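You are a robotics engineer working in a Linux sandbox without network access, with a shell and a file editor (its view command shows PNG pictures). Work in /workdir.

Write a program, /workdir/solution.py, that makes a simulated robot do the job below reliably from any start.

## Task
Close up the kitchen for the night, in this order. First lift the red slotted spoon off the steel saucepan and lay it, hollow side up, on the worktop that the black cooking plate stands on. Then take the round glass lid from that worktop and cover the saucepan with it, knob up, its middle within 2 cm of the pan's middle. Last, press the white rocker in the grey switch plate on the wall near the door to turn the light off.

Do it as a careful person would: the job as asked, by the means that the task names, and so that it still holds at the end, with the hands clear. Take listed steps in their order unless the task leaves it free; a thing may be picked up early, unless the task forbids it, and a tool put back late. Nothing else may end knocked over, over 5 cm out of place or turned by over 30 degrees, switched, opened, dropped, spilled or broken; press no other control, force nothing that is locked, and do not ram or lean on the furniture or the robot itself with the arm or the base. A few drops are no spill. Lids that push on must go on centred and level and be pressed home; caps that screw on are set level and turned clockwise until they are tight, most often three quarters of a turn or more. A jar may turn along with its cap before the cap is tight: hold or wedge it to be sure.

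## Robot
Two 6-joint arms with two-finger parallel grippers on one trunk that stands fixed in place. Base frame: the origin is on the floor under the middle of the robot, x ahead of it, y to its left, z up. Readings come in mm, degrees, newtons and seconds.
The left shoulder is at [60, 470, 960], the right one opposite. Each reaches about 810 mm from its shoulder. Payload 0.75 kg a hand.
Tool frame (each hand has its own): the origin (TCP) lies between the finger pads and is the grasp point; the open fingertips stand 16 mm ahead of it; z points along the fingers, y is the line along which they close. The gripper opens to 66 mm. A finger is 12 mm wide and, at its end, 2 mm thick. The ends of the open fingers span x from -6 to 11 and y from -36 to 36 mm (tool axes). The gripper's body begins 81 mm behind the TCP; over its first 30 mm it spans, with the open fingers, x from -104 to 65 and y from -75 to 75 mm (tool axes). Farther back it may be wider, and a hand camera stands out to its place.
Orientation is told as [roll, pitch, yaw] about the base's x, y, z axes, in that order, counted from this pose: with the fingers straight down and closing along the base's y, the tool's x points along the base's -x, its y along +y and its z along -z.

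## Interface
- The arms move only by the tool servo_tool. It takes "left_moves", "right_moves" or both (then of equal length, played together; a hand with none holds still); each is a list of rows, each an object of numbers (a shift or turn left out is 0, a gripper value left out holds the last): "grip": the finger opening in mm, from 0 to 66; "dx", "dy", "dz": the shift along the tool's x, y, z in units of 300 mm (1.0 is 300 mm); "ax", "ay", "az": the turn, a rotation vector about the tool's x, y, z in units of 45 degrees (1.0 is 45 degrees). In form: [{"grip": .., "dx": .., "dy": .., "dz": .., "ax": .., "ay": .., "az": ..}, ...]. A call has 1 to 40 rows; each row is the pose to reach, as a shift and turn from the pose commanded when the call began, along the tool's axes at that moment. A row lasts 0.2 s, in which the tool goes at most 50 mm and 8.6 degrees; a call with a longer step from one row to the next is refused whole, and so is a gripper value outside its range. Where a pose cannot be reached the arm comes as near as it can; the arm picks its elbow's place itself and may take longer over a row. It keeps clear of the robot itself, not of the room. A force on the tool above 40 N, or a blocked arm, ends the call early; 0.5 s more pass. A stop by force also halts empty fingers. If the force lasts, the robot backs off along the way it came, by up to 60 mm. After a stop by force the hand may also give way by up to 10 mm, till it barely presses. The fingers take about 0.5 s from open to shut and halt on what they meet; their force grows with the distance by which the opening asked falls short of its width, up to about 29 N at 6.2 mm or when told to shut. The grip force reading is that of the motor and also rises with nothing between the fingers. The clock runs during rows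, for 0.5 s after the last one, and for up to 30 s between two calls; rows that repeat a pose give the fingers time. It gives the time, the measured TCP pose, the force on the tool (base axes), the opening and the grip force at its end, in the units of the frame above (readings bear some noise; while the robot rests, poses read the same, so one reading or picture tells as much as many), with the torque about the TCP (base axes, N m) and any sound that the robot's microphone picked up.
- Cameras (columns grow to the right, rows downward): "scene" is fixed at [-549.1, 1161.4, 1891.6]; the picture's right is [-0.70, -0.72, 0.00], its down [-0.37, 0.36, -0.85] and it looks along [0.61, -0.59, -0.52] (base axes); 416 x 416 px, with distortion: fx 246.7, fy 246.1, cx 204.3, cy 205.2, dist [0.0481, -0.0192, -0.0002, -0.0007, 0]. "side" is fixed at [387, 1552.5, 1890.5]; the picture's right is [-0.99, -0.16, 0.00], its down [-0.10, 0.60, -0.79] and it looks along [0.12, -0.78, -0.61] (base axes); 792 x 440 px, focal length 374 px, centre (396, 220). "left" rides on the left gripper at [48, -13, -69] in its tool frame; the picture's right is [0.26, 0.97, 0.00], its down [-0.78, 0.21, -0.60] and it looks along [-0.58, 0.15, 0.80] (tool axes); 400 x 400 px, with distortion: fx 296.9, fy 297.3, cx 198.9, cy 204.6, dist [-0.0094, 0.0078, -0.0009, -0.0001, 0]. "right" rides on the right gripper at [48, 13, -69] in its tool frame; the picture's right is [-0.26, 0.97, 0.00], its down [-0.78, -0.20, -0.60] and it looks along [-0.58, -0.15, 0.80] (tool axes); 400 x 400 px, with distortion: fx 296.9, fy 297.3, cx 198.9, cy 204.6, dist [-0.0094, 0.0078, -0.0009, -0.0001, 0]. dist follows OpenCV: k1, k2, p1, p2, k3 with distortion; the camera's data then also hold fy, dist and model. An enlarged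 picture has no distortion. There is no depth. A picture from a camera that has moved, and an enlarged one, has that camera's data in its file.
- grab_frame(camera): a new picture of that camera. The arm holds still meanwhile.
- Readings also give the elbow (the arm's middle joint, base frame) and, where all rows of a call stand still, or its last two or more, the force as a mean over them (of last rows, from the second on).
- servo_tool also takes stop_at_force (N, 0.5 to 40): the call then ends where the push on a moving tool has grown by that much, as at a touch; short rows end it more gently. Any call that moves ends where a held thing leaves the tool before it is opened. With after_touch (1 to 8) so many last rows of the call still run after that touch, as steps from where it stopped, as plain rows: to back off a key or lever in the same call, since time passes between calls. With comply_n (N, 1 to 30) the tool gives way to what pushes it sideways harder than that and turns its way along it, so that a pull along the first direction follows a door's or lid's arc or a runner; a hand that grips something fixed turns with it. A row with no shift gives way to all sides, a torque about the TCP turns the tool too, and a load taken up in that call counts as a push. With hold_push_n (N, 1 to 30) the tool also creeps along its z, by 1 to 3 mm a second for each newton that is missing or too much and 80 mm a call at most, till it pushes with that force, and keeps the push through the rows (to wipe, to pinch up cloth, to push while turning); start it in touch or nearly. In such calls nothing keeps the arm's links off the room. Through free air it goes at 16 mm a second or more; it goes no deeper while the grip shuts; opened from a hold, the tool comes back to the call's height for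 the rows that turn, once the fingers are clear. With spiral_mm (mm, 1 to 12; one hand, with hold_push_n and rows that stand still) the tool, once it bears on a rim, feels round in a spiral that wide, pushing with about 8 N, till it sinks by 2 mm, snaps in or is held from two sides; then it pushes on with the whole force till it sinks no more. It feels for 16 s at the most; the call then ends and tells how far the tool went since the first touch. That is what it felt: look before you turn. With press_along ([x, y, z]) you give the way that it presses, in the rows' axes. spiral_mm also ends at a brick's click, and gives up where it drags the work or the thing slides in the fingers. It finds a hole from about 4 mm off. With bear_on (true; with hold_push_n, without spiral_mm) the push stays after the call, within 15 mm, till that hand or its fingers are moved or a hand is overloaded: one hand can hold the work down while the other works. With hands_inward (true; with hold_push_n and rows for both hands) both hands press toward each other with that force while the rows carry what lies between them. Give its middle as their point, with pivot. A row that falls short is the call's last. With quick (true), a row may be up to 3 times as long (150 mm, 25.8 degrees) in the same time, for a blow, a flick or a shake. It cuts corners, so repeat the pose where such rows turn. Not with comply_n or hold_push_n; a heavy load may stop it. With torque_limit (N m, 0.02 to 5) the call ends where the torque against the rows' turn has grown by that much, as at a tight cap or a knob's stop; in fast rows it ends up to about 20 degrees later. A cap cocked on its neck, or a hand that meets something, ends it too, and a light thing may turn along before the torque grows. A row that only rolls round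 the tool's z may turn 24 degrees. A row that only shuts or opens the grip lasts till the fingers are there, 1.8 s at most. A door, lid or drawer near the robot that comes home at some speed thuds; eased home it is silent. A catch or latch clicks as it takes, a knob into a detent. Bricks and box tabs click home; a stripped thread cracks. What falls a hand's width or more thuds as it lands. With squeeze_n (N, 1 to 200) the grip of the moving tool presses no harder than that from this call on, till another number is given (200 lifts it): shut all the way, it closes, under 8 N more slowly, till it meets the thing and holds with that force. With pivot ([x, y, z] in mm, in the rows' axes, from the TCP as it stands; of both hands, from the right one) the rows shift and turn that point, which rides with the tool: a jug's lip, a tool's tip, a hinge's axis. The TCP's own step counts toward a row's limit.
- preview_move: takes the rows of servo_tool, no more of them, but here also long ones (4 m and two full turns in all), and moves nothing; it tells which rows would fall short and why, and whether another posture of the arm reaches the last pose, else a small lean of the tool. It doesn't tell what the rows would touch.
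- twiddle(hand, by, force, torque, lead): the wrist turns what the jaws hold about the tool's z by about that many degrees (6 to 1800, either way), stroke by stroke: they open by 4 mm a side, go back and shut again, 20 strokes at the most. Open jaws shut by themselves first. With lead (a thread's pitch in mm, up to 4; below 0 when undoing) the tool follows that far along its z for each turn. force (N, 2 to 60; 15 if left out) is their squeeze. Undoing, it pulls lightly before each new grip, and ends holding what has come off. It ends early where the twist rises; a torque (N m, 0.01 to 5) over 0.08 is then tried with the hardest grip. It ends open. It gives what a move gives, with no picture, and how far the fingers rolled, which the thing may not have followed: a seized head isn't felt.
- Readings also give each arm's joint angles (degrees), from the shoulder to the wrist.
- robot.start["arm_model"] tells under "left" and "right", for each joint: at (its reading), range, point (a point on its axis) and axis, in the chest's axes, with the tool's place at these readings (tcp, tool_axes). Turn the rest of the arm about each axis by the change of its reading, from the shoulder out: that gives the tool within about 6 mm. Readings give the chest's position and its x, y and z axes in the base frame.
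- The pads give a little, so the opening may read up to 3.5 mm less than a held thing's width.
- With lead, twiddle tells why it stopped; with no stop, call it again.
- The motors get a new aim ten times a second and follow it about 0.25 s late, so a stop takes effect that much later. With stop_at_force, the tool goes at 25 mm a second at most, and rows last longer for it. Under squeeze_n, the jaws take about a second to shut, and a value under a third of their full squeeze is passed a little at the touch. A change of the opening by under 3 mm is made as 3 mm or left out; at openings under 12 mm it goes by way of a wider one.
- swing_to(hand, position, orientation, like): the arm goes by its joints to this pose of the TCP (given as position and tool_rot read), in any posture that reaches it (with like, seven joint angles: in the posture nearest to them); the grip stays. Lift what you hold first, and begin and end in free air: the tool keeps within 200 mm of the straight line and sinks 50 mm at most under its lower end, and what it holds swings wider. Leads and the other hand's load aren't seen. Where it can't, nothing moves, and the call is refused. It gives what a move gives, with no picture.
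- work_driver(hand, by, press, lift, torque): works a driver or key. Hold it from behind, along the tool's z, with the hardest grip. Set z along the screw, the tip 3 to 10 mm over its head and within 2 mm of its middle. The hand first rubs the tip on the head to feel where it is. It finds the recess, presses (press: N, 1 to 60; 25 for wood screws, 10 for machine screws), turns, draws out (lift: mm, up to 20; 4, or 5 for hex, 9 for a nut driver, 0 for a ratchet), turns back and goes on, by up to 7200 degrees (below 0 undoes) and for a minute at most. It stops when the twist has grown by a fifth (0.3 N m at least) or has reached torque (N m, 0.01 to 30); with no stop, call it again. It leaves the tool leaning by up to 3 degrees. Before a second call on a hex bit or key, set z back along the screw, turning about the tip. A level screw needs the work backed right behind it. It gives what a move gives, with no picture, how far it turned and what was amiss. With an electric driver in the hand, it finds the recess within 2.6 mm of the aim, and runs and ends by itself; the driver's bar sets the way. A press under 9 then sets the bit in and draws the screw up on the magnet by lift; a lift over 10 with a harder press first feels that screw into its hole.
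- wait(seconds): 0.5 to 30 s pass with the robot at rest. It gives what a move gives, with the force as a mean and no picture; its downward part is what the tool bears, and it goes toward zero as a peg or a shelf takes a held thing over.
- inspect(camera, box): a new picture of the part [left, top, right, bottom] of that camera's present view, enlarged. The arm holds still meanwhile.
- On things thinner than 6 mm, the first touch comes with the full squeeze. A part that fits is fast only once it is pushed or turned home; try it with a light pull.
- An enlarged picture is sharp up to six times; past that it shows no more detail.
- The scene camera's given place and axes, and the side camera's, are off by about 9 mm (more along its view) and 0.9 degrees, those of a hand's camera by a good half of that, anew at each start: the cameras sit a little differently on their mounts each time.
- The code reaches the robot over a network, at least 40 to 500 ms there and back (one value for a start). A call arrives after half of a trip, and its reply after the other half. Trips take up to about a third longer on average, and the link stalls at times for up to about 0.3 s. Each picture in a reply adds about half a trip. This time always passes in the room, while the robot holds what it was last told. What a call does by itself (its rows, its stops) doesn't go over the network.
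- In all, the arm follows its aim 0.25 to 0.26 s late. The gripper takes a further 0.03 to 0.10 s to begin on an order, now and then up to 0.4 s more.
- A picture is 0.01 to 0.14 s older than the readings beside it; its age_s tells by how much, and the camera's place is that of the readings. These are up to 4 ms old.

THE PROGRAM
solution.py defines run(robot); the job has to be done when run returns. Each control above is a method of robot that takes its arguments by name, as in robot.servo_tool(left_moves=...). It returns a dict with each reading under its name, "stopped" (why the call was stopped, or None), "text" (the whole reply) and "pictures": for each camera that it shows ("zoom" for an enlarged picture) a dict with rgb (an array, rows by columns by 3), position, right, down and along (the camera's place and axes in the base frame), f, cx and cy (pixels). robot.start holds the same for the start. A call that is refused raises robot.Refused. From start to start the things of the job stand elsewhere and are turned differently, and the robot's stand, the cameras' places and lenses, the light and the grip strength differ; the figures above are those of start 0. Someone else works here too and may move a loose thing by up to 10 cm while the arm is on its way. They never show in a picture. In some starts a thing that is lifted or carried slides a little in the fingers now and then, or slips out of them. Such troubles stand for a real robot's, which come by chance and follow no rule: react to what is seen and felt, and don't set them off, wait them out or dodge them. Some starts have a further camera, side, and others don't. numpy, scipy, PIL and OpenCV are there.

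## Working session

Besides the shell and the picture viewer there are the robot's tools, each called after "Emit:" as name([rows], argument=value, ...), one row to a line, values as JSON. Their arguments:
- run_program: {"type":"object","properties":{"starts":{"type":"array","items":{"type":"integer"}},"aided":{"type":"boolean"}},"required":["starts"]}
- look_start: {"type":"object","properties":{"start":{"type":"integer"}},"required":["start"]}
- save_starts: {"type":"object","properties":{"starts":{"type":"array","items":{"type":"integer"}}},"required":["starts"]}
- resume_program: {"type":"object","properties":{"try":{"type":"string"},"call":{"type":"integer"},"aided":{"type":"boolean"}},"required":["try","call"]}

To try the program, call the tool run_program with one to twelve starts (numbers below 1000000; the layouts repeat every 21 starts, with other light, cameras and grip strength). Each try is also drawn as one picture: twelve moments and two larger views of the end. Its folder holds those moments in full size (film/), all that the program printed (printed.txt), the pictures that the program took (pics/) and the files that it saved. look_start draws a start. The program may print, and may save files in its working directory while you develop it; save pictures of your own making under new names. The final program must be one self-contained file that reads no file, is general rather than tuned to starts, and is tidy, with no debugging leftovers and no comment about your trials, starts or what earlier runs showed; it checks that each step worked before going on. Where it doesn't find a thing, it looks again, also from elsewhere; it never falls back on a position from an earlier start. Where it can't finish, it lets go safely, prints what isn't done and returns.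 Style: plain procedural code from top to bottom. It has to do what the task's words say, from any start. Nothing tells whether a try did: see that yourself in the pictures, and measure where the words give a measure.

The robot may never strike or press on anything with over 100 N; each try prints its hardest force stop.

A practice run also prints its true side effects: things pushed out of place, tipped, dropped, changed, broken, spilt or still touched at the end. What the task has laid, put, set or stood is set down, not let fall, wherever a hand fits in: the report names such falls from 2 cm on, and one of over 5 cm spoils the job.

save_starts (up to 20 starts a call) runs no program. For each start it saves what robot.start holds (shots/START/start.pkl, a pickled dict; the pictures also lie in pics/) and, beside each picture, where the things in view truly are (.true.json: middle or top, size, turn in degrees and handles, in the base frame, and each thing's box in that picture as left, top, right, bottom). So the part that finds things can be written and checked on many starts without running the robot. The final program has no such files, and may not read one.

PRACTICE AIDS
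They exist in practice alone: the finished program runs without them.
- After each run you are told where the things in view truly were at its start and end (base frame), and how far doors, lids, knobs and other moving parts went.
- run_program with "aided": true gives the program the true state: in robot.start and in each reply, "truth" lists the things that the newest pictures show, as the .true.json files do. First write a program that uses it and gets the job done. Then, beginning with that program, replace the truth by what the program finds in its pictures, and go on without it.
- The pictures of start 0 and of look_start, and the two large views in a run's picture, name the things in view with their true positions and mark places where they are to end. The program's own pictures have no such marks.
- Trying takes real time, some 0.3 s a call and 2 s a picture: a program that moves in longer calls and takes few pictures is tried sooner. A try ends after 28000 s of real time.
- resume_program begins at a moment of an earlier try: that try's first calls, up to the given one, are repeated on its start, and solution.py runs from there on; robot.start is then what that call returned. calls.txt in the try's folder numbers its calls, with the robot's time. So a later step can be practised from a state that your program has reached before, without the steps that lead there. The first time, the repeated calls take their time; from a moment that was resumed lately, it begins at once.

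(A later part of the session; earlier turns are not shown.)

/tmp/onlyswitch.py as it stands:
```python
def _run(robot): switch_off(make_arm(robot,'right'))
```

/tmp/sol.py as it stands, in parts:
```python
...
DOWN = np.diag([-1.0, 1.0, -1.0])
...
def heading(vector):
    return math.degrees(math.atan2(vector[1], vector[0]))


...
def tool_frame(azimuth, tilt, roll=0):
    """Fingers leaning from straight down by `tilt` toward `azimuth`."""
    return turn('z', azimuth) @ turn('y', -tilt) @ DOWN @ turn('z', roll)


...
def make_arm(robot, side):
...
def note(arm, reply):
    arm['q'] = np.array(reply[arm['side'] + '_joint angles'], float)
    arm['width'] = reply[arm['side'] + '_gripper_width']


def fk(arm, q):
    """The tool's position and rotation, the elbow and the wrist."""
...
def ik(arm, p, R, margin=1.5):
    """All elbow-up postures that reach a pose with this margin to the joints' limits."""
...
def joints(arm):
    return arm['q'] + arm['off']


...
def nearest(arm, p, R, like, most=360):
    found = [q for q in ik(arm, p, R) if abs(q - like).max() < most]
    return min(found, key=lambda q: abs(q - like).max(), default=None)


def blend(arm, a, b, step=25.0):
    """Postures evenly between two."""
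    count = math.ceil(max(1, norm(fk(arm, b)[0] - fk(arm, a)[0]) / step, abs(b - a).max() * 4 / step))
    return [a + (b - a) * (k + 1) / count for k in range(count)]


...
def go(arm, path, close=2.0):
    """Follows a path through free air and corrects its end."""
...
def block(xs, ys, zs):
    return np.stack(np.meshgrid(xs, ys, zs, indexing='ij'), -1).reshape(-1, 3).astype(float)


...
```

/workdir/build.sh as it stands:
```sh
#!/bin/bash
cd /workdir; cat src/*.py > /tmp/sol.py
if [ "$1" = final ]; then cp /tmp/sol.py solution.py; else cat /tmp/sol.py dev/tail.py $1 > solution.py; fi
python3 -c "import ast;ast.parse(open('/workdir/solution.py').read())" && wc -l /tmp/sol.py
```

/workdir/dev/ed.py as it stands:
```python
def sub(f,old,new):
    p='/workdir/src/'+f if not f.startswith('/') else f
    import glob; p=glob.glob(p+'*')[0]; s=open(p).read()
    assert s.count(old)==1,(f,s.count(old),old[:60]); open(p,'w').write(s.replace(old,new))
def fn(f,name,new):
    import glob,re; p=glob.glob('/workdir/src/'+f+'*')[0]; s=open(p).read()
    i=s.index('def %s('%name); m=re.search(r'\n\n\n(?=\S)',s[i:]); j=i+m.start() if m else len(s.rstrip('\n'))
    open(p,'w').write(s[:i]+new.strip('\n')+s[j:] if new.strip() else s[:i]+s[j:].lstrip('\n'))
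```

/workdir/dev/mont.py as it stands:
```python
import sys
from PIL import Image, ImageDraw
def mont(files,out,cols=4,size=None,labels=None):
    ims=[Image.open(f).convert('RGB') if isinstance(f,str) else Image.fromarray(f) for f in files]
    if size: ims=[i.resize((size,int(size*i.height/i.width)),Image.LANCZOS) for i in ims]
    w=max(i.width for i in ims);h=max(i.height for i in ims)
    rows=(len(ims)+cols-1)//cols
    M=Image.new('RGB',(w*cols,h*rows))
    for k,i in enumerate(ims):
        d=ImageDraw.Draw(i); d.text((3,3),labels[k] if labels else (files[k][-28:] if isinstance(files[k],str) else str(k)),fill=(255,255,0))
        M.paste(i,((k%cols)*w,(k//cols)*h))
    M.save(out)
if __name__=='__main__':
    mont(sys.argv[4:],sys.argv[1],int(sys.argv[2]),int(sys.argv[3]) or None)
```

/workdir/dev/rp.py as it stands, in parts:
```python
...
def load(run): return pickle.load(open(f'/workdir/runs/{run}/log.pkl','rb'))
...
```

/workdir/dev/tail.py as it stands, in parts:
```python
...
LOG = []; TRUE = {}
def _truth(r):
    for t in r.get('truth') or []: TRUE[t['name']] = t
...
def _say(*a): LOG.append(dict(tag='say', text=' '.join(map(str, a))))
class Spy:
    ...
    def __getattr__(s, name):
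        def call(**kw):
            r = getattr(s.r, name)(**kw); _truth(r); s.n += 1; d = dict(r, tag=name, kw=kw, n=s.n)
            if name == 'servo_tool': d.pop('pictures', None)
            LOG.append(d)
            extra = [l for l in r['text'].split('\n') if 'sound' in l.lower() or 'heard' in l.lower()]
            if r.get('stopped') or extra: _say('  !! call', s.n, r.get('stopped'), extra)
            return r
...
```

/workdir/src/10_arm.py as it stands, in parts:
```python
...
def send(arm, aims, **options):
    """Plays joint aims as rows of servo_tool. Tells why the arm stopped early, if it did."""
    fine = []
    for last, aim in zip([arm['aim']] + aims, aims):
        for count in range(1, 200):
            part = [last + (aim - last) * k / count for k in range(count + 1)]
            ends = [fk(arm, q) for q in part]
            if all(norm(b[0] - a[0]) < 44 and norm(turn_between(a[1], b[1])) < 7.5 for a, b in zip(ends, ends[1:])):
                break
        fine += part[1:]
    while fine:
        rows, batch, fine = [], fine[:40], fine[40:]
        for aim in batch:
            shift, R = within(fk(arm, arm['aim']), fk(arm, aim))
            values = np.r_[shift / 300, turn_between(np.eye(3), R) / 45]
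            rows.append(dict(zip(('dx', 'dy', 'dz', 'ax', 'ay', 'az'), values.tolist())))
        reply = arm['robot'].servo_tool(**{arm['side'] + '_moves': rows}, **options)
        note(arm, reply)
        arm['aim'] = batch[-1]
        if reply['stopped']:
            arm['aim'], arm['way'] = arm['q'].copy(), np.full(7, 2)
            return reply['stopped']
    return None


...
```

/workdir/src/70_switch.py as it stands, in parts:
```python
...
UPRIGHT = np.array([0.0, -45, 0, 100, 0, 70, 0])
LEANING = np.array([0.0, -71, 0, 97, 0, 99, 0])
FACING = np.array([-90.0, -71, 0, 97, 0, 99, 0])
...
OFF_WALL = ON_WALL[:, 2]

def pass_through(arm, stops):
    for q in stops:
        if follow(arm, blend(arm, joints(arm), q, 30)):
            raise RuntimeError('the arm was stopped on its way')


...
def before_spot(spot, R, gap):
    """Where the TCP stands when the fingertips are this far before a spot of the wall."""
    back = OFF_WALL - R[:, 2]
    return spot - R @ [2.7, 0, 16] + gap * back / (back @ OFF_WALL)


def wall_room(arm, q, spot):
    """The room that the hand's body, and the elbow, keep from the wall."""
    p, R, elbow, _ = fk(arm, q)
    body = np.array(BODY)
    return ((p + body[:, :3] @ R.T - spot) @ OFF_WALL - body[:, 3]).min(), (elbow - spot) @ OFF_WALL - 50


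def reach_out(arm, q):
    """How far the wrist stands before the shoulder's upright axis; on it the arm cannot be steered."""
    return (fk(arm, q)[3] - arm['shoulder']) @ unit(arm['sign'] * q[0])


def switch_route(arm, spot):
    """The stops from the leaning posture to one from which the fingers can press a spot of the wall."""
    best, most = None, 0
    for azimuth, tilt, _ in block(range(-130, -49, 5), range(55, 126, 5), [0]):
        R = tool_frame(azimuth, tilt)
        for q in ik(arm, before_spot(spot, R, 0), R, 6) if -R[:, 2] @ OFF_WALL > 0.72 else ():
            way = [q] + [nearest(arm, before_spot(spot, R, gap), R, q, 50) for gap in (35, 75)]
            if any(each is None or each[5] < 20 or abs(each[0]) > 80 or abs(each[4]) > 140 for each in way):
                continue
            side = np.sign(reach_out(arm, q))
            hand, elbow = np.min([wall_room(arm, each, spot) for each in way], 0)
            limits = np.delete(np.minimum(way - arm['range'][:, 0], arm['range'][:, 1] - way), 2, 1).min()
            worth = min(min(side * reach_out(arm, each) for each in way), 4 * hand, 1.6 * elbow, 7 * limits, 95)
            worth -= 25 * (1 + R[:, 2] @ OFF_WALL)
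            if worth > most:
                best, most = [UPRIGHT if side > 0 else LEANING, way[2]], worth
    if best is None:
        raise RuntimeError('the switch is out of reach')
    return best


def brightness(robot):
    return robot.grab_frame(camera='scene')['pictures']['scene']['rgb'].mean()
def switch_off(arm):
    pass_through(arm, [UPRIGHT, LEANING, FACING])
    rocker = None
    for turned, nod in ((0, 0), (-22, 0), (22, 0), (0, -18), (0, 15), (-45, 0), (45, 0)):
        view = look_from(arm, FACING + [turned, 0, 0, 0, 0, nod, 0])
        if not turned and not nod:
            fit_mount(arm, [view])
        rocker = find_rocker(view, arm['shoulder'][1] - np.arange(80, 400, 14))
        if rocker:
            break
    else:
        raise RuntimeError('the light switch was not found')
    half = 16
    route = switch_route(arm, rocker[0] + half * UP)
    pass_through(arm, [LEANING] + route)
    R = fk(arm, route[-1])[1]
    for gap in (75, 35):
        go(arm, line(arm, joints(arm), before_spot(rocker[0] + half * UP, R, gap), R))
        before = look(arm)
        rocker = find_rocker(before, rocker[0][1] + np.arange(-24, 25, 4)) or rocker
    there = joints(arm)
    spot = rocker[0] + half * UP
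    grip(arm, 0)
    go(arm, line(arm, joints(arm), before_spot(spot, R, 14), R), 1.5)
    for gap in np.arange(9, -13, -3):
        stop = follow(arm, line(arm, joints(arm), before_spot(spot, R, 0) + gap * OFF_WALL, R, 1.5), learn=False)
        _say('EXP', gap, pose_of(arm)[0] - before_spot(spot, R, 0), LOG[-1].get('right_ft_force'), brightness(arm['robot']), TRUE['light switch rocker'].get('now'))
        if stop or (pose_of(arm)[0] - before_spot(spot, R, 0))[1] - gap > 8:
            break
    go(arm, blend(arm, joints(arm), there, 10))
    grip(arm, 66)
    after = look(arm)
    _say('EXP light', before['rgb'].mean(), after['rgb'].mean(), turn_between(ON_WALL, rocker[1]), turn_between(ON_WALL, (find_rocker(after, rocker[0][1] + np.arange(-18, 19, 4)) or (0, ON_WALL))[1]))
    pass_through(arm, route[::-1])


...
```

```bash
cd /workdir; python3 - <<'E'
exec(open('/workdir/dev/ed.py').read())
sub('10',"""        if reply['stopped']:
            arm['aim'], arm['way'] = arm['q'].copy(), np.full(7, 2)
            return reply['stopped']
    return None
""","""        if reply['stopped'] or 'out of reach' in reply['text']:
            arm['aim'], arm['way'] = arm['q'].copy(), np.full(7, 2)
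            return reply['stopped'] or 'out of reach'
    return None


def swing(arm, q):
    \"\"\"Goes to a posture by the joints, as is needed where the wrist passes over the shoulder.\"\"\"
    p, R = fk(arm, q)[:2]
    M = R @ DOWN
    angles = [heading([M[2, 2], M[2, 1]]), -math.degrees(math.asin(M[2, 0])), heading(M[:, 0])]
    reply = arm['robot'].swing_to(hand=arm['side'], position=p.tolist(), orientation=angles, like=q.tolist())
    note(arm, reply)
    if reply['stopped'] or abs(arm['q'] - q).max() > 10:
        raise RuntimeError('the arm did not reach its posture')
    arm['aim'], arm['way'] = q.copy(), np.full(7, 2)
""")
fn('70','pass_through','')
fn('70','switch_route','''
def switch_route(arm, spot):
    """The stops from the leaning posture to one from which the fingers can press a spot of the wall."""
    best, most = None, 0
    for azimuth, tilt, _ in block(range(-130, -49, 5), range(52, 130, 5), [0]):
        R = tool_frame(azimuth, tilt)
        for q in ik(arm, before_spot(spot, R, 0), R, 6) if -R[:, 2] @ OFF_WALL > 0.72 else ():
            way = [q] + [nearest(arm, before_spot(spot, R, gap), R, q, 50) for gap in (30, 60)]
            if any(each is None or each[5] < 20 or abs(each[0]) > 80 or abs(each[4]) > 140 for each in way):
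                continue
            side = np.sign(reach_out(arm, q))
            hand, elbow = np.min([wall_room(arm, each, spot) for each in way], 0)
            limits = np.delete(np.minimum(way - arm['range'][:, 0], arm['range'][:, 1] - way), 2, 1).min()
            worth = min(min(side * reach_out(arm, each) for each in way), 4 * hand, elbow, 7 * limits,
                        15 * (min(each[1] for each in way) + 81), 95)
            worth -= 25 * (1 + R[:, 2] @ OFF_WALL)
            if worth > most:
                best, most = [UPRIGHT] * int(side > 0) + [way[2]], worth
    if best is None:
        raise RuntimeError('the switch is out of reach')
    return best
''')
sub('70',"    pass_through(arm, [UPRIGHT, LEANING, FACING])\n","    for q in (UPRIGHT, LEANING, FACING):\n        swing(arm, q)\n")
sub('70',"    pass_through(arm, [LEANING] + route)\n","    for q in [LEANING] + route:\n        swing(arm, q)\n")
sub('70',"    pass_through(arm, route[::-1])\n","    go(arm, blend(arm, joints(arm), route[-1]))\n")
sub('70',"for gap in (75, 35)","for gap in (60, 30)")
sub('/workdir/dev/tail.py',"""if 'sound' in l.lower() or 'heard' in l.lower()]""","""if any(w in l.lower() for w in ('sound', 'heard', 'out of reach', 'leant', 'click'))]""")
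s=open('/tmp/a.py').read()
E
grep -l "" /dev/null; cat > /tmp/a.py <<'E'
exec(open('/workdir/dev/rp.py').read())
for r in glob.glob('/workdir/runs/01[23]*'):
    for l in load(r.split('/')[-1]):
        if 'out of reach' in l['text']: print(r,l['n'],[x for x in l['text'].split('\n') if 'out of' in x])
robot=SimpleNamespace(start=pickle.load(open('/workdir/shots/0/start.pkl','rb')))
arm=make_arm(robot,'right')
for wy in (-620,-650,-670,-685,-700,-720,-735,-755):
  for wx in (-20,15,50,85,120):
    spot=np.array([wx,wy,1260.])
    try: r=switch_route(arm,spot)
    except RuntimeError: print(wx,wy,'none'); continue
    st=[LEANING]+r; path=[q for a,b in zip(st,st[1:]) for q in blend(arm,a,b,10)]
    tip=min((fk(arm,q)[0]+fk(arm,q)[1]@[0,s*36,16]-spot)[1] for q in path for s in (1,-1))
    R=fk(arm,r[-1])[1]; q=nearest(arm,before_spot(spot,R,0),R,r[-1])
    print(wx,wy,r[-1].round(),q.round(),'dir',R[:,2],'room',np.round(wall_room(arm,q,spot)),'tip %.0f'%tip,'axis %.0f %.0f'%(reach_out(arm,r[-1]),reach_out(arm,q)))
E
python3 /tmp/a.py
```

```text
Traceback (most recent call last):
  File "/tmp/a.py", line 4, in <module>
    if 'out of reach' in l['text']: print(r,l['n'],[x for x in l['text'].split('\n') if 'out of' in x])
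                         ~^^^^^^^^
KeyError: 'text'
```

```bash
cd /workdir; sed -i "s/in l\['text'\]: print/in l.get('text',''): print/" /tmp/a.py; python3 /tmp/a.py
```

```text
-20 -620 [-45. -72.   0.  98. -35.  98.  16.] [-22. -72.   0. 104. -53. 100.  29.] dir [ 0.1 -0.9 -0.5] room [ 24. 198.] tip 43 axis -139 -104
15 -620 [-42. -72.   0.  98. -29.  96.  14.] [-19. -71.   0. 105. -47.  97.  27.] dir [ 0.2 -0.9 -0.5] room [ 22. 187.] tip 46 axis -137 -99
50 -620 [-47. -75.   0. 104. -21.  86.  11.] [-25. -72.   0. 110. -41.  85.  26.] dir [ 0.3 -0.9 -0.4] room [ 31. 211.] tip 46 axis -130 -85
85 -620 [-42. -74.   0. 104. -16.  84.   9.] [-16. -71.   0. 110. -40.  84.  26.] dir [ 0.5 -0.8 -0.4] room [ 25. 172.] tip 41 axis -120 -77
120 -620 [-46. -76.   0. 110.  -9.  74.   5.] [-17. -72.   0. 115. -38.  73.  26.] dir [ 0.5 -0.8 -0.3] room [ 21. 177.] tip 39 axis -108 -60
-20 -650 [-38. -74.   0. 104. -43.  92.  21.] [-10. -74.   0. 109. -65. 101.  35.] dir [ 0.1 -0.9 -0.4] room [ 35. 176.] tip 51 axis -126 -99
15 -650 [-34. -74.   0. 104. -37.  90.  19.] [ -6. -73.   0. 109. -60.  97.  33.] dir [ 0.2 -0.9 -0.4] room [ 33. 160.] tip 49 axis -125 -97
50 -650 [-29. -74.   0. 104. -33.  88.  17.] [  1. -73.   0. 109. -57.  95.  33.] dir [ 0.4 -0.8 -0.4] room [ 28. 127.] tip 44 axis -121 -93
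85 -650 [-31. -76.   0. 110. -28.  78.  16.] [  2. -74.   0. 114. -58.  87.  35.] dir [ 0.5 -0.8 -0.3] room [ 30. 119.] tip 41 axis -109 -77
120 -650 [-32. -74.   0. 111. -23.  73.  14.] [ 13. -71.   0. 115. -62.  89.  40.] dir [ 0.5 -0.8 -0.3] room [21. 72.] tip 39 axis -89 -59
-20 -670 [-30. -73.   0. 105. -49.  94.  25.] [  2. -74.   0. 109. -74. 107.  37.] dir [ 0.1 -0.9 -0.4] room [ 35. 141.] tip 54 axis -115 -97
15 -670 [-26. -73.   0. 105. -44.  91.  23.] [  6. -73.   0. 109. -69. 103.  36.] dir [ 0.2 -0.9 -0.4] room [ 33. 124.] tip 50 axis -115 -97
50 -670 [-20. -73.   0. 105. -41.  90.  22.] [ 13. -73.   0. 109. -67. 102.  36.] dir [ 0.4 -0.8 -0.4] room [28. 90.] tip 44 axis -113 -96
85 -670 [-22. -75.   0. 111. -37.  79.  22.] [ 17. -74.   0. 114. -68.  96.  39.] dir [ 0.5 -0.8 -0.3] room [30. 72.] tip 41 axis -100 -81
120 -670 [  23.  -54.    0.  158. -125.  121.   85.] [ -20.  -56.    0.  155. -129.   83.  106.] dir [-0.1 -0.8  0.6] room [ 18. 223.] tip 10 axis 84 80
-20 -685 [-23. -73.   0. 105. -55.  96.  29.] [ 11. -74.   0. 109. -81. 112.  38.] dir [ 0.1 -0.9 -0.4] room [ 35. 115.] tip 55 axis -108 -99
15 -685 [-19. -73.   0. 105. -50.  93.  26.] [ 14. -74.   0. 109. -76. 108.  37.] dir [ 0.2 -0.9 -0.4] room [33. 98.] tip 50 axis -110 -99
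50 -685 [-22. -75.   0. 111. -45.  83.  26.] [ 16. -75.   0. 114. -76. 101.  40.] dir [ 0.3 -0.9 -0.3] room [40. 89.] tip 47 axis -97 -83
85 -685 [-24. -76.   0. 116. -42.  72.  26.] [ 22. -75.   0. 119. -79.  97.  44.] dir [ 0.4 -0.9 -0.2] room [41. 64.] tip 44 axis -84 -68
120 -685 [  13.  -55.    0.  158. -125.  112.   90.] [ -29.  -54.    0.  154. -132.   77.  113.] dir [-0.1 -0.8  0.6] room [ 18. 267.] tip 14 axis 80 86
-20 -700 [-23. -74.   0. 111. -61.  91.  34.] [ 18. -75.   0. 114. -92. 115.  42.] dir [ 0.  -1.  -0.3] room [45. 96.] tip 59 axis -87 -84
15 -700 [-20. -74.   0. 111. -56.  88.  32.] [ 20. -75.   0. 114. -86. 110.  41.] dir [ 0.2 -0.9 -0.3] room [44. 87.] tip 53 axis -91 -86
50 -700 [  -2.  -56.    0.  155. -121.  114.   86.] [ -43.  -53.    0.  151. -125.   79.  106.] dir [-0.4 -0.8  0.5] room [ 26. 319.] tip 10 axis 80 93
85 -700 [   6.  -56.    0.  155. -121.  112.   87.] [ -36.  -54.    0.  151. -125.   77.  107.] dir [-0.2 -0.8  0.5] room [ 27. 302.] tip 19 axis 80 89
120 -700 [   7.  -51.    0.  153. -120.  111.   92.] [ -28.  -50.    0.  150. -125.   80.  108.] dir [-0.1 -0.8  0.5] room [ 27. 270.] tip 22 axis 97 104
-20 -720 [-17. -54.   0. 131. -98. 112.  75.] [-55. -50.   0. 129. -89.  75.  79.] dir [-0.6 -0.8  0. ] room [ 17. 358.] tip 26 axis 84 103
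15 -720 [ -13.  -53.    0.  143. -109.  111.   83.] [ -48.  -50.    0.  140. -107.   78.   94.] dir [-0.5 -0.8  0.3] room [ 23. 341.] tip 22 axis 94 109
50 -720 [  -9.  -50.    0.  146. -111.  112.   87.] [ -40.  -47.    0.  142. -113.   83.   98.] dir [-0.5 -0.8  0.4] room [ 29. 316.] tip 23 axis 107 118
85 -720 [   2.  -50.    0.  142. -108.  112.   84.] [ -30.  -49.    0.  140. -107.   80.   93.] dir [-0.3 -0.9  0.3] room [ 46. 295.] tip 36 axis 106 111
120 -720 [ 12. -50.   0. 129. -96. 111.  78.] [-21. -50.   0. 129. -90.  79.  80.] dir [-0.2 -1.   0. ] room [ 62. 269.] tip 53 axis 105 105
-20 -735 [-25. -57.   0. 131. -95. 100.  74.] [-64. -51.   0. 129. -86.  61.  78.] dir [-0.6 -0.8  0. ] room [ 26. 390.] tip 31 axis 69 99
15 -735 [-16. -50.   0. 129. -96. 108.  78.] [-48. -47.   0. 128. -90.  76.  81.] dir [-0.6 -0.8  0. ] room [ 26. 348.] tip 34 axis 102 118
50 -735 [ -6. -52.   0. 130. -96. 108.  77.] [-41. -49.   0. 129. -89.  74.  80.] dir [-0.4 -0.9  0. ] room [ 44. 338.] tip 42 axis 95 107
85 -735 [ -1. -49.   0. 129. -95. 108.  79.] [-32. -47.   0. 128. -90.  77.  81.] dir [-0.3 -0.9  0. ] room [ 52. 311.] tip 46 axis 109 117
120 -735 [  4. -50.   0. 129. -95. 103.  79.] [-28. -48.   0. 129. -89.  71.  80.] dir [-0.2 -1.   0. ] room [ 62. 303.] tip 54 axis 103 111
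-20 -755 [ -49.  -57.    0.  148. -113.   78.   96.] [ -74.  -46.    0.  142. -121.   57.  113.] dir [-0.5 -0.8  0.4] room [ 20. 401.] tip 19 axis 81 126
15 -755 [-26. -49.   0. 129. -93.  98.  80.] [-54. -44.   0. 127. -90.  71.  83.] dir [-0.6 -0.8  0. ] room [ 26. 368.] tip 36 axis 109 134
50 -755 [-17. -51.   0. 130. -93.  97.  78.] [-48. -46.   0. 128. -89.  67.  82.] dir [-0.4 -0.9  0. ] room [ 44. 365.] tip 44 axis 99 121
85 -755 [-12. -48.   0. 129. -93.  98.  80.] [-40. -45.   0. 127. -89.  70.  83.] dir [-0.3 -0.9  0. ] room [ 52. 343.] tip 47 axis 112 129
120 -755 [ -7. -50.   0. 129. -93.  92.  79.] [-37. -46.   0. 128. -88.  63.  82.] dir [-0.2 -1.   0. ] room [ 62. 340.] tip 54 axis 103 122
```

```bash
cd /workdir; python3 - <<'E'
exec(open('/workdir/dev/ed.py').read())
sub('70',"[UPRIGHT] * int(side > 0) + [way[2]], worth","[UPRIGHT, way[2] + [40, 0, 0, 0, 0, 0, 0]] * int(side > 0) + [way[2]], worth")
E
python3 /tmp/a.py | awk '{print $1,$2,$(NF-4),$(NF-3)}' | tr '\n' ';'; ./build.sh /tmp/onlyswitch.py
```

```text
-20 -620 tip 43;15 -620 tip 46;50 -620 tip 46;85 -620 tip 41;120 -620 tip 39;-20 -650 tip 51;15 -650 tip 49;50 -650 tip 44;85 -650 tip 41;120 -650 tip 39;-20 -670 tip 54;15 -670 tip 50;50 -670 tip 44;85 -670 tip 41;120 -670 tip 58;-20 -685 tip 55;15 -685 tip 50;50 -685 tip 47;85 -685 tip 44;120 -685 tip 58;-20 -700 tip 59;15 -700 tip 53;50 -700 tip 46;85 -700 tip 52;120 -700 tip 55;-20 -720 tip 35;15 -720 tip 40;50 -720 tip 43;85 -720 tip 48;120 -720 tip 54;-20 -735 tip 37;15 -735 tip 39;50 -735 tip 45;85 -735 tip 48;120 -735 tip 54;-20 -755 tip 38;15 -755 tip 39;50 -755 tip 45;85 -755 tip 48;120 -755 tip 54;1184 /tmp/sol.py
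```

Emit:
run_program(starts=[1,5,17], aided=true)

```text
start 1: the program ran to its end; ended at 2 s after 2 calls; force stops 0; side effects: none; picture: runs/015_start1/film.png
truly, at the start (base frame, mm): slotted spoon middle [660.0, 509.0, 1078.0], turned 82.0 degrees; right sink unit worktop top [588.0, 678.0, 910.0], turned -90.0 degrees; saucepan lid middle [489.0, 989.0, 939.0], turned 8.0 degrees; saucepan middle [601.0, 476.0, 1024.0], turned -138.0 degrees; light switch rocker middle [0.0, -635.0, 1243.0], turned to 7.0 degrees (shut -7.0, open 7.0); induction plate heat dial middle [397.0, 420.0, 947.0], turned to 210.0 degrees (shut 210.0, open 0.0); induction plate middle [573.0, 500.0, 942.0], turned -90.0 degrees
truly, at the end (base frame, mm): slotted spoon middle [660.0, 509.0, 1078.0], turned 82.0 degrees; right sink unit worktop top [588.0, 678.0, 910.0], turned -90.0 degrees; saucepan lid middle [489.0, 989.0, 939.0], turned 8.0 degrees; saucepan middle [601.0, 476.0, 1024.0], turned -138.0 degrees; light switch rocker middle [0.0, -635.0, 1243.0], turned to 7.0 degrees (shut -7.0, open 7.0); induction plate heat dial middle [397.0, 420.0, 947.0], turned to 210.0 degrees (shut 210.0, open 0.0); induction plate middle [573.0, 500.0, 942.0], turned -90.0 degrees
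truly, parts that move: light switch rocker turns from -7 (shut) to 7 (open) degrees: 7 at the start, 7 to 7 on the way, 7 at the end; induction plate heat dial turns from 210 (shut) to 0 (open) degrees: 210 at the start, 210 to 210 on the way, 210 at the end
ion=angles, like=q.tolist())
  File "solution.py", line 1203, in call
    r = getattr(s.r, name)(**kw); _truth(r); s.n += 1; d = dict(r, tag=name, kw=kw, n=s.n)
           ~~~~~~~~~~~~^^
Refused: it found no way there; nothing moved

start 5: the program ran to its end; ended at 2 s after 2 calls; force stops 0; side effects: none; picture: runs/015_start5/film.png
truly, at the start (base frame, mm): slotted spoon middle [602.0, 350.0, 1078.0], turned 45.0 degrees; right sink unit worktop top [588.0, 578.0, 910.0], turned -90.0 degrees; saucepan lid middle [421.0, 812.0, 939.0], turned 144.0 degrees; saucepan middle [536.0, 359.0, 1024.0], turned -175.0 degrees; light switch rocker middle [0.0, -735.0, 1243.0], turned to 7.0 degrees (shut -7.0, open 7.0); induction plate heat dial middle [397.0, 320.0, 947.0], turned to 210.0 degrees (shut 210.0, open 0.0); induction plate middle [573.0, 400.0, 942.0], turned -90.0 degrees; top sink unit drawer middle [525.0, 521.0, 787.0], slid to 0.0 (shut 0.0, open 475.0)
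truly, at the end (base frame, mm): slotted spoon middle [602.0, 350.0, 1078.0], turned 45.0 degrees; right sink unit worktop top [588.0, 578.0, 910.0], turned -90.0 degrees; saucepan lid middle [421.0, 812.0, 939.0], turned 144.0 degrees; saucepan middle [536.0, 359.0, 1024.0], turned -175.0 degrees; light switch rocker middle [0.0, -735.0, 1243.0], turned to 7.0 degrees (shut -7.0, open 7.0); induction plate heat dial middle [397.0, 320.0, 947.0], turned to 210.0 degrees (shut 210.0, open 0.0); induction plate middle [573.0, 400.0, 942.0], turned -90.0 degrees; top sink unit drawer middle [525.0, 521.0, 787.0], slid to 0.0 (shut 0.0, open 475.0)
truly, parts that move: light switch rocker turns from -7 (shut) to 7 (open) degrees: 7 at the start, 7 to 7 on the way, 7 at the end; induction plate heat dial turns from 210 (shut) to 0 (open) degrees: 210 at the start, 210 to 210 on the way, 210 at the end; top sink unit drawer slides from 0 (shut) to 475 (open) mm: 0 at the start, 0 to 0 on the way, 0 at the end
ion=angles, like=q.tolist())
  File "solution.py", line 1203, in call
    r = getattr(s.r, name)(**kw); _truth(r); s.n += 1; d = dict(r, tag=name, kw=kw, n=s.n)
           ~~~~~~~~~~~~^^
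Refused: it found no way there; nothing moved

start 17: the program ran to its end; ended at 2 s after 2 calls; force stops 0; side effects: none; picture: runs/015_start17/film.png
truly, at the start (base frame, mm): slotted spoon middle [688.0, 358.0, 1078.0], turned 42.0 degrees; right sink unit worktop top [688.0, 578.0, 910.0], turned -90.0 degrees; saucepan lid middle [508.0, 883.0, 939.0], turned 27.0 degrees; saucepan middle [623.0, 371.0, 1024.0], turned -178.0 degrees; light switch rocker middle [100.0, -735.0, 1243.0], turned to 7.0 degrees (shut -7.0, open 7.0); induction plate heat dial middle [497.0, 320.0, 947.0], turned to 210.0 degrees (shut 210.0, open 0.0); induction plate middle [673.0, 400.0, 942.0], turned -90.0 degrees
truly, at the end (base frame, mm): slotted spoon middle [688.0, 358.0, 1078.0], turned 42.0 degrees; right sink unit worktop top [688.0, 578.0, 910.0], turned -90.0 degrees; saucepan lid middle [508.0, 883.0, 939.0], turned 27.0 degrees; saucepan middle [623.0, 371.0, 1024.0], turned -178.0 degrees; light switch rocker middle [100.0, -735.0, 1243.0], turned to 7.0 degrees (shut -7.0, open 7.0); induction plate heat dial middle [497.0, 320.0, 947.0], turned to 210.0 degrees (shut 210.0, open 0.0); induction plate middle [673.0, 400.0, 942.0], turned -90.0 degrees
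truly, parts that move: light switch rocker turns from -7 (shut) to 7 (open) degrees: 7 at the start, 7 to 7 on the way, 7 at the end; induction plate heat dial turns from 210 (shut) to 0 (open) degrees: 210 at the start, 210 to 210 on the way, 210 at the end
ion=angles, like=q.tolist())
  File "solution.py", line 1203, in call
    r = getattr(s.r, name)(**kw); _truth(r); s.n += 1; d = dict(r, tag=name, kw=kw, n=s.n)
           ~~~~~~~~~~~~^^
Refused: it found no way there; nothing moved
```

```bash
cd /workdir; for s in 1 5 17; do cut -c1-170 runs/015_start$s/trace.txt; echo; done
```

```text
Traceback (most recent call last):
  File "solution.py", line 1236, in run
    try: _run(Spy(robot))
         ~~~~^^^^^^^^^^^^
  File "solution.py", line 1240, in _run
    def _run(robot): switch_off(make_arm(robot,'right'))
                     ~~~~~~~~~~^^^^^^^^^^^^^^^^^^^^^^^^^
  File "solution.py", line 1140, in switch_off
    swing(arm, q)
    ~~~~~^^^^^^^^
  File "solution.py", line 211, in swing
    reply = arm['robot'].swing_to(hand=arm['side'], position=p.tolist(), orientation=angles, like=q.tolist())
  File "solution.py", line 1203, in call
    r = getattr(s.r, name)(**kw); _truth(r); s.n += 1; d = dict(r, tag=name, kw=kw, n=s.n)
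Refused: it found no way there; nothing moved


Traceback (most recent call last):
  File "solution.py", line 1236, in run
    try: _run(Spy(robot))
         ~~~~^^^^^^^^^^^^
  File "solution.py", line 1240, in _run
    def _run(robot): switch_off(make_arm(robot,'right'))
                     ~~~~~~~~~~^^^^^^^^^^^^^^^^^^^^^^^^^
  File "solution.py", line 1140, in switch_off
    swing(arm, q)
    ~~~~~^^^^^^^^
  File "solution.py", line 211, in swing
    reply = arm['robot'].swing_to(hand=arm['side'], position=p.tolist(), orientation=angles, like=q.tolist())
  File "solution.py", line 1203, in call
    r = getattr(s.r, name)(**kw); _truth(r); s.n += 1; d = dict(r, tag=name, kw=kw, n=s.n)
Refused: it found no way there; nothing moved


Traceback (most recent call last):
  File "solution.py", line 1236, in run
    try: _run(Spy(robot))
         ~~~~^^^^^^^^^^^^
  File "solution.py", line 1240, in _run
    def _run(robot): switch_off(make_arm(robot,'right'))
                     ~~~~~~~~~~^^^^^^^^^^^^^^^^^^^^^^^^^
  File "solution.py", line 1140, in switch_off
    swing(arm, q)
    ~~~~~^^^^^^^^
  File "solution.py", line 211, in swing
    reply = arm['robot'].swing_to(hand=arm['side'], position=p.tolist(), orientation=angles, like=q.tolist())
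  File "solution.py", line 1203, in call
    r = getattr(s.r, name)(**kw); _truth(r); s.n += 1; d = dict(r, tag=name, kw=kw, n=s.n)
Refused: it found no way there; nothing moved
```

```bash
cd /workdir; cat > /tmp/exp2.py <<'E'
def _run(robot):
    arm=make_arm(robot,'right')
    def tr(q):
        q=np.array(q,float)
        try: swing(arm,q); _say('ok',q,'->',arm['q'],LOG[-1]['time'])
        except Exception as e: _say('no',q,str(e)[:100],arm['q'])
    for q in ([0,-45,0,100,0,70,0],[0,-60,0,97,0,99,0],[0,-66,0,90,0,99,0],[0,-68,0,94,0,99,0],[0,-71,0,97,0,99,0],[-45,-66,0,90,0,99,0],[-90,-66,0,90,0,99,0],[-90,-71,0,97,0,99,0],[-45,-72,0,98,-35,98,16],[-22,-75,0,111,-45,83,26],[0,-66,0,90,0,99,0],[0,-45,0,100,0,70,0],[34,-52,0,130,-96,108,77],[0,-45,0,100,0,70,0]): tr(q)
E
./build.sh /tmp/exp2.py
```

```text
1184 /tmp/sol.py
```

Emit:
run_program(starts=[17], aided=true)

```text
start 17: the program ran to its end; ended at 22 s after 14 calls; force stops 0; side effects: none; picture: runs/016_start17/film.png
truly, at the start (base frame, mm): slotted spoon middle [688.0, 358.0, 1078.0], turned 42.0 degrees; right sink unit worktop top [688.0, 578.0, 910.0], turned -90.0 degrees; saucepan lid middle [508.0, 883.0, 939.0], turned 27.0 degrees; saucepan middle [623.0, 371.0, 1024.0], turned -178.0 degrees; light switch rocker middle [100.0, -735.0, 1243.0], turned to 7.0 degrees (shut -7.0, open 7.0); induction plate heat dial middle [497.0, 320.0, 947.0], turned to 210.0 degrees (shut 210.0, open 0.0); induction plate middle [673.0, 400.0, 942.0], turned -90.0 degrees
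truly, at the end (base frame, mm): slotted spoon middle [688.0, 358.0, 1078.0], turned 42.0 degrees; right sink unit worktop top [688.0, 578.0, 910.0], turned -90.0 degrees; saucepan lid middle [508.0, 883.0, 939.0], turned 27.0 degrees; saucepan middle [623.0, 371.0, 1024.0], turned -178.0 degrees; light switch rocker middle [100.0, -735.0, 1243.0], turned to 7.0 degrees (shut -7.0, open 7.0); induction plate heat dial middle [497.0, 320.0, 947.0], turned to 210.0 degrees (shut 210.0, open 0.0); induction plate middle [673.0, 400.0, 942.0], turned -90.0 degrees
truly, parts that move: light switch rocker turns from -7 (shut) to 7 (open) degrees: 7 at the start, 7 to 7 on the way, 7 at the end; induction plate heat dial turns from 210 (shut) to 0 (open) degrees: 210 at the start, 210 to 210 on the way, 210 at the end
```

```bash
cd /workdir; cut -c1-200 runs/016_start17/trace.txt
```

```text
ok [  0. -45.   0. 100.   0.  70.   0.] -> [ -0.5 -44.3   0.   99.8   0.6  70.7  -0.6] 1.7
ok [  0. -60.   0.  97.   0.  99.   0.] -> [  1.6 -59.8   0.   97.6  -1.1  98.9   1.2] 3.5
ok [  0. -66.   0.  90.   0.  99.   0.] -> [  0.1 -65.8   0.   90.7   0.   99.2  -0.3] 4.8
ok [  0. -68.   0.  94.   0.  99.   0.] -> [  0.1 -67.8   0.   93.6   0.   99.2   0. ] 6.1
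ok [  0. -71.   0.  97.   0.  99.   0.] -> [  0.3 -70.8   0.   96.8  -0.1  99.2   0. ] 7.3
ok [-45. -66.   0.  90.   0.  99.   0.] -> [-44.7 -67.2   0.   90.5   0.1  99.2  -0.3] 9.4
ok [-90. -66.   0.  90.   0.  99.   0.] -> [-89.7 -67.    0.   90.4   0.2  99.3   0. ] 11.5
ok [-90. -71.   0.  97.   0.  99.   0.] -> [-90.2 -71.    0.   96.9   0.1  99.1   0. ] 12.9
ok [-45. -72.   0.  98. -35.  98.  16.] -> [-45.2 -72.    0.   97.9 -34.6  98.5  15.7] 14.9
ok [-22. -75.   0. 111. -45.  83.  26.] -> [-22.7 -74.8   0.  110.9 -44.5  83.4  25.6] 16.5
ok [  0. -66.   0.  90.   0.  99.   0.] -> [ -0.7 -67.2   0.   90.6  -0.1  99.   -0.1] 18.6
ok [  0. -45.   0. 100.   0.  70.   0.] -> [ -0.7 -45.5   0.  100.    0.6  70.5  -0.4] 20.3
no [ 34. -52.   0. 130. -96. 108.  77.] it found no way there; nothing moved [ -0.7 -45.5   0.  100.    0.6  70.5  -0.4]
ok [  0. -45.   0. 100.   0.  70.   0.] -> [ -0.1 -45.4   0.  100.1  -0.1  70.3   0.2] 22.2
```

```bash
cd /workdir; python3 - <<'E'
exec(open('/workdir/dev/ed.py').read())
fn('10','swing','''
def swing(arm, goal):
    """Goes to a posture by the joints, as is needed where the wrist passes over the shoulder.

    Where the robot finds no way for the whole move, a part of it is made first.
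    """
    share = 1.0
    for _ in range(20):
        q = goal + (arm['q'] - goal) * (1 - share)
        p, R = fk(arm, q)[:2]
        M = R @ DOWN
        angles = [heading([M[2, 2], M[2, 1]]), -math.degrees(math.asin(M[2, 0])), heading(M[:, 0])]
        try:
            reply = arm['robot'].swing_to(hand=arm['side'], position=p.tolist(), orientation=angles, like=q.tolist())
        except arm['robot'].Refused:
            share *= 0.62
            continue
        note(arm, reply)
        arm['aim'], arm['way'] = q, np.full(7, 2)
        if reply['stopped']:
            break
        if abs(arm['q'] - goal).max() < 4:
            return
        share = 1.0
    raise RuntimeError('the %s arm did not reach a posture' % arm['side'])
''')
sub('/workdir/dev/tail.py',"""            r = getattr(s.r, name)(**kw); _truth(r); s.n += 1; d""","""            s.n += 1
            try: r = getattr(s.r, name)(**kw)
            except s.Refused as e: _say('  !! refused', s.n, name, str(e)[:80], np.round(kw.get('like', 0))); raise
            _truth(r); d""")
E
./build.sh /tmp/onlyswitch.py
```

```text
1198 /tmp/sol.py
```

Emit:
run_program(starts=[1,5,17], aided=true)

```text
start 1: the program ran to its end; ended at 42 s after 33 calls; force stops 1, the hardest at 51 N; side effects: none; picture: runs/017_start1/film.png
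truly, at the start (base frame, mm): slotted spoon middle [660.0, 509.0, 1078.0], turned 82.0 degrees; right sink unit worktop top [588.0, 678.0, 910.0], turned -90.0 degrees; saucepan lid middle [489.0, 989.0, 939.0], turned 8.0 degrees; saucepan middle [601.0, 476.0, 1024.0], turned -138.0 degrees; light switch rocker middle [0.0, -635.0, 1243.0], turned to 7.0 degrees (shut -7.0, open 7.0); induction plate heat dial middle [397.0, 420.0, 947.0], turned to 210.0 degrees (shut 210.0, open 0.0); induction plate middle [573.0, 500.0, 942.0], turned -90.0 degrees
truly, at the end (base frame, mm): slotted spoon middle [660.0, 509.0, 1078.0], turned 82.0 degrees; right sink unit worktop top [588.0, 678.0, 910.0], turned -90.0 degrees; saucepan lid middle [489.0, 989.0, 939.0], turned 8.0 degrees; saucepan middle [601.0, 476.0, 1024.0], turned -138.0 degrees; light switch rocker middle [0.0, -635.0, 1243.0], turned to -7.0 degrees (shut -7.0, open 7.0); induction plate heat dial middle [397.0, 420.0, 947.0], turned to 210.0 degrees (shut 210.0, open 0.0); induction plate middle [573.0, 500.0, 942.0], turned -90.0 degrees
truly, parts that move: light switch rocker turns from -7 (shut) to 7 (open) degrees: 7 at the start, -7 to 7 on the way, -7 at the end; induction plate heat dial turns from 210 (shut) to 0 (open) degrees: 210 at the start, 210 to 210 on the way, 210 at the end

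start 5: the program ran to its end; ended at 57 s after 44 calls; force stops 0; side effects: none; picture: runs/017_start5/film.png
truly, at the start (base frame, mm): slotted spoon middle [602.0, 350.0, 1078.0], turned 45.0 degrees; right sink unit worktop top [588.0, 578.0, 910.0], turned -90.0 degrees; saucepan lid middle [421.0, 812.0, 939.0], turned 144.0 degrees; saucepan middle [536.0, 359.0, 1024.0], turned -175.0 degrees; light switch rocker middle [0.0, -735.0, 1243.0], turned to 7.0 degrees (shut -7.0, open 7.0); induction plate heat dial middle [397.0, 320.0, 947.0], turned to 210.0 degrees (shut 210.0, open 0.0); induction plate middle [573.0, 400.0, 942.0], turned -90.0 degrees; top sink unit drawer middle [525.0, 521.0, 787.0], slid to 0.0 (shut 0.0, open 475.0)
truly, at the end (base frame, mm): slotted spoon middle [602.0, 350.0, 1078.0], turned 45.0 degrees; right sink unit worktop top [588.0, 578.0, 910.0], turned -90.0 degrees; saucepan lid middle [421.0, 812.0, 939.0], turned 144.0 degrees; saucepan middle [536.0, 359.0, 1024.0], turned -175.0 degrees; light switch rocker middle [0.0, -735.0, 1243.0], turned to 7.0 degrees (shut -7.0, open 7.0); induction plate heat dial middle [397.0, 320.0, 947.0], turned to 210.0 degrees (shut 210.0, open 0.0); induction plate middle [573.0, 400.0, 942.0], turned -90.0 degrees; top sink unit drawer middle [525.0, 521.0, 787.0], slid to 0.0 (shut 0.0, open 475.0)
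truly, parts that move: light switch rocker turns from -7 (shut) to 7 (open) degrees: 7 at the start, 7 to 7 on the way, 7 at the end; induction plate heat dial turns from 210 (shut) to 0 (open) degrees: 210 at the start, 210 to 210 on the way, 210 at the end; top sink unit drawer slides from 0 (shut) to 475 (open) mm: 0 at the start, 0 to 0 on the way, 0 at the end

start 17: the program ran to its end; ended at 63 s after 42 calls; force stops 1, the hardest at 47 N; side effects: none; picture: runs/017_start17/film.png
truly, at the start (base frame, mm): slotted spoon middle [688.0, 358.0, 1078.0], turned 42.0 degrees; right sink unit worktop top [688.0, 578.0, 910.0], turned -90.0 degrees; saucepan lid middle [508.0, 883.0, 939.0], turned 27.0 degrees; saucepan middle [623.0, 371.0, 1024.0], turned -178.0 degrees; light switch rocker middle [100.0, -735.0, 1243.0], turned to 7.0 degrees (shut -7.0, open 7.0); induction plate heat dial middle [497.0, 320.0, 947.0], turned to 210.0 degrees (shut 210.0, open 0.0); induction plate middle [673.0, 400.0, 942.0], turned -90.0 degrees
truly, at the end (base frame, mm): slotted spoon middle [688.0, 358.0, 1078.0], turned 42.0 degrees; right sink unit worktop top [688.0, 578.0, 910.0], turned -90.0 degrees; saucepan lid middle [508.0, 883.0, 939.0], turned 27.0 degrees; saucepan middle [623.0, 371.0, 1024.0], turned -178.0 degrees; light switch rocker middle [100.0, -735.0, 1243.0], turned to -7.0 degrees (shut -7.0, open 7.0); induction plate heat dial middle [497.0, 320.0, 947.0], turned to 210.0 degrees (shut 210.0, open 0.0); induction plate middle [673.0, 400.0, 942.0], turned -90.0 degrees
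truly, parts that move: light switch rocker turns from -7 (shut) to 7 (open) degrees: 7 at the start, -7 to 7 on the way, -7 at the end; induction plate heat dial turns from 210 (shut) to 0 (open) degrees: 210 at the start, 210 to 210 on the way, 210 at the end
```

```bash
cd /workdir; for s in 1 5 17; do cut -c1-170 runs/017_start$s/trace.txt; echo; done
```

```text
  !! refused 2 swing_to it found no way there; nothing moved [  0. -71.   0.  97.   0.  99.   0.]
rocker 7 sc0.70 n39 [9] p[ -11.9 -636.7 1254.1] sl96.7 True true [   0. -635. 1243.]
rocker 11 sc0.74 n78 [9] p[  -8.5 -638.2 1252.9] sl97.0 True true [   0. -635. 1243.]
rocker 15 sc0.73 n96 [9] p[  -6.8 -637.6 1252.2] sl98.2 True true [   0. -635. 1243.]
grip 0 -> 0.0 tcp [ -13.3 -594.3 1285.6]
EXP 9 [-6.9 12.4 -1.3] [0.0, -0.5, 10.4] 133.54566151997042 7.0
EXP 6 [-8.6  8.1 -0.8] [-3.7, 5.2, -0.6] 133.57338279709072 6.6
  !! call 22 None ['heard: click']
EXP 3 [-1.   3.9  0.8] None 0.3819842517258383 -6.9
EXP 0 [-0.   0.6  0.3] [-1.3, 30.5, 9.4] 0.38574026134122286 -7.0
  !! call 26 stopped in row 3 (right hand): the force on the tool passed its limit at 51 N (the readings are from after the stop); the commanded pose is now the measured 
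EXP -3 [ 0.3  1.3 -0.5] None 0.37926451553254437 -7.0
grip 66 -> 66.0 tcp [ -14.9 -594.  1284.5]
rocker 32 sc0.66 n98 [9] p[  -6.7 -638.  1252.5] sl85.8 True true [   0. -635. 1243.]
EXP light 96.17885 7.726393 [ 8.2 -0.   1. ] [-4.2 -0.1  0.9]

  !! refused 2 swing_to it found no way there; nothing moved [  0. -71.   0.  97.   0.  99.   0.]
rocker 7 sc0.74 n36 [9] p[ -12.2 -725.2 1241. ] sl94.0 True true [   0. -735. 1243.]
  !! refused 10 swing_to it found no way there; nothing moved [ 25. -57.   0. 132. -97. 109.  74.]
rocker 17 sc0.53 n63 [9] p[  11.8 -697.2 1238.4] sl93.0 True true [   0. -735. 1243.]
rocker 19 sc0.43 n60 [7] p[  13.6 -700.8 1240.5] sl91.4 False true [   0. -735. 1243.]
grip 0 -> 0.0 tcp [  30.8 -653.5 1254.8]
EXP 9 [ 1.1  8.4 -1.4] [7.6, 2.2, 3.7] 136.80017643614397 7.0
EXP 6 [0.3 5.7 0.9] [-4.5, 9.3, -8.5] 136.80020340236686 7.0
EXP 3 [0.6 3.  0.4] [-1.2, 6.7, 4.3] 136.8031292375493 7.0
EXP 0 [ 0.8 -0.8 -1. ] [1.3, 6.2, -0.1] 136.8101077107988 7.0
EXP -3 [-0.7 -2.7  0.6] [-4.7, 9.4, -9.0] 136.82199018429486 7.0
EXP -6 [ 0.2 -5.7  0.8] [-3.1, 9.4, -7.8] 136.82252565643492 7.0
EXP -9 [ 0.4 -9.5  0.9] [-0.5, 7.3, -1.6] 136.81797606940336 7.0
EXP -12 [  0.3 -11.9  -0. ] [-7.4, 0.3, -1.3] 136.83326591777615 7.0
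grip 66 -> 66.1 tcp [  29.8 -653.9 1253.6]
rocker 41 sc0.55 n75 [8] p[   8.8 -707.5 1246.4] sl86.4 True true [   0. -735. 1243.]
EXP light 118.92935 115.65365 [3.  1.3 0.1] [-3.4 -5.5 -5.4]

  !! refused 2 swing_to it found no way there; nothing moved [  0. -71.   0.  97.   0.  99.   0.]
rocker 7 sc0.74 n39 [9] p[ 114.7 -735.8 1241. ] sl93.3 True true [ 100. -735. 1243.]
  !! refused 10 swing_to it found no way there; nothing moved [ 44. -51.   0. 130. -95. 103.  78.]
rocker 17 sc0.64 n50 [9] p[  97.2 -737.  1225.6] sl95.4 True true [ 100. -735. 1243.]
rocker 20 sc0.46 n70 [7] p[  96.  -739.2 1234.2] sl93.4 True true [ 100. -735. 1243.]
grip 0 -> 0.0 tcp [ 101.7 -691.7 1242.5]
EXP 9 [0.8 9.3 0.3] [-1.5, 8.1, -3.1] 106.31139823717949 7.0
EXP 6 [-0.7  5.8  0.3] [-1.5, 6.6, -2.1] 106.10774354351578 7.0
EXP 3 [-0.4  3.1  0.7] [-1.4, 6.7, -1.6] 106.10265270586785 6.2
  !! call 30 None ['heard: click']
EXP 0 [ 0.1  0.3 -1.7] None 0.8131529678254438 -6.9
EXP -3 [ 0.3 -1.7 -2.2] [5.3, 34.6, -8.4] 0.8199619391025641 -7.0
  !! call 34 stopped in row 3 (right hand): the force on the tool passed its limit at 47 N (the readings are from after the stop); the commanded pose is now the measured 
EXP -6 [-2.5 -0.1 -0.7] None 0.8098919810157791 -7.0
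grip 66 -> 66.0 tcp [ 101.1 -690.9 1242.2]
rocker 39 sc0.10 n8 [3] p[-117.  -741.5 1574.9] sl87.5 False true [ 100. -735. 1243.]
EXP light 110.58819 1.0699173 [ 3.5 -1.8 -3.9] [0. 0. 0.]
```

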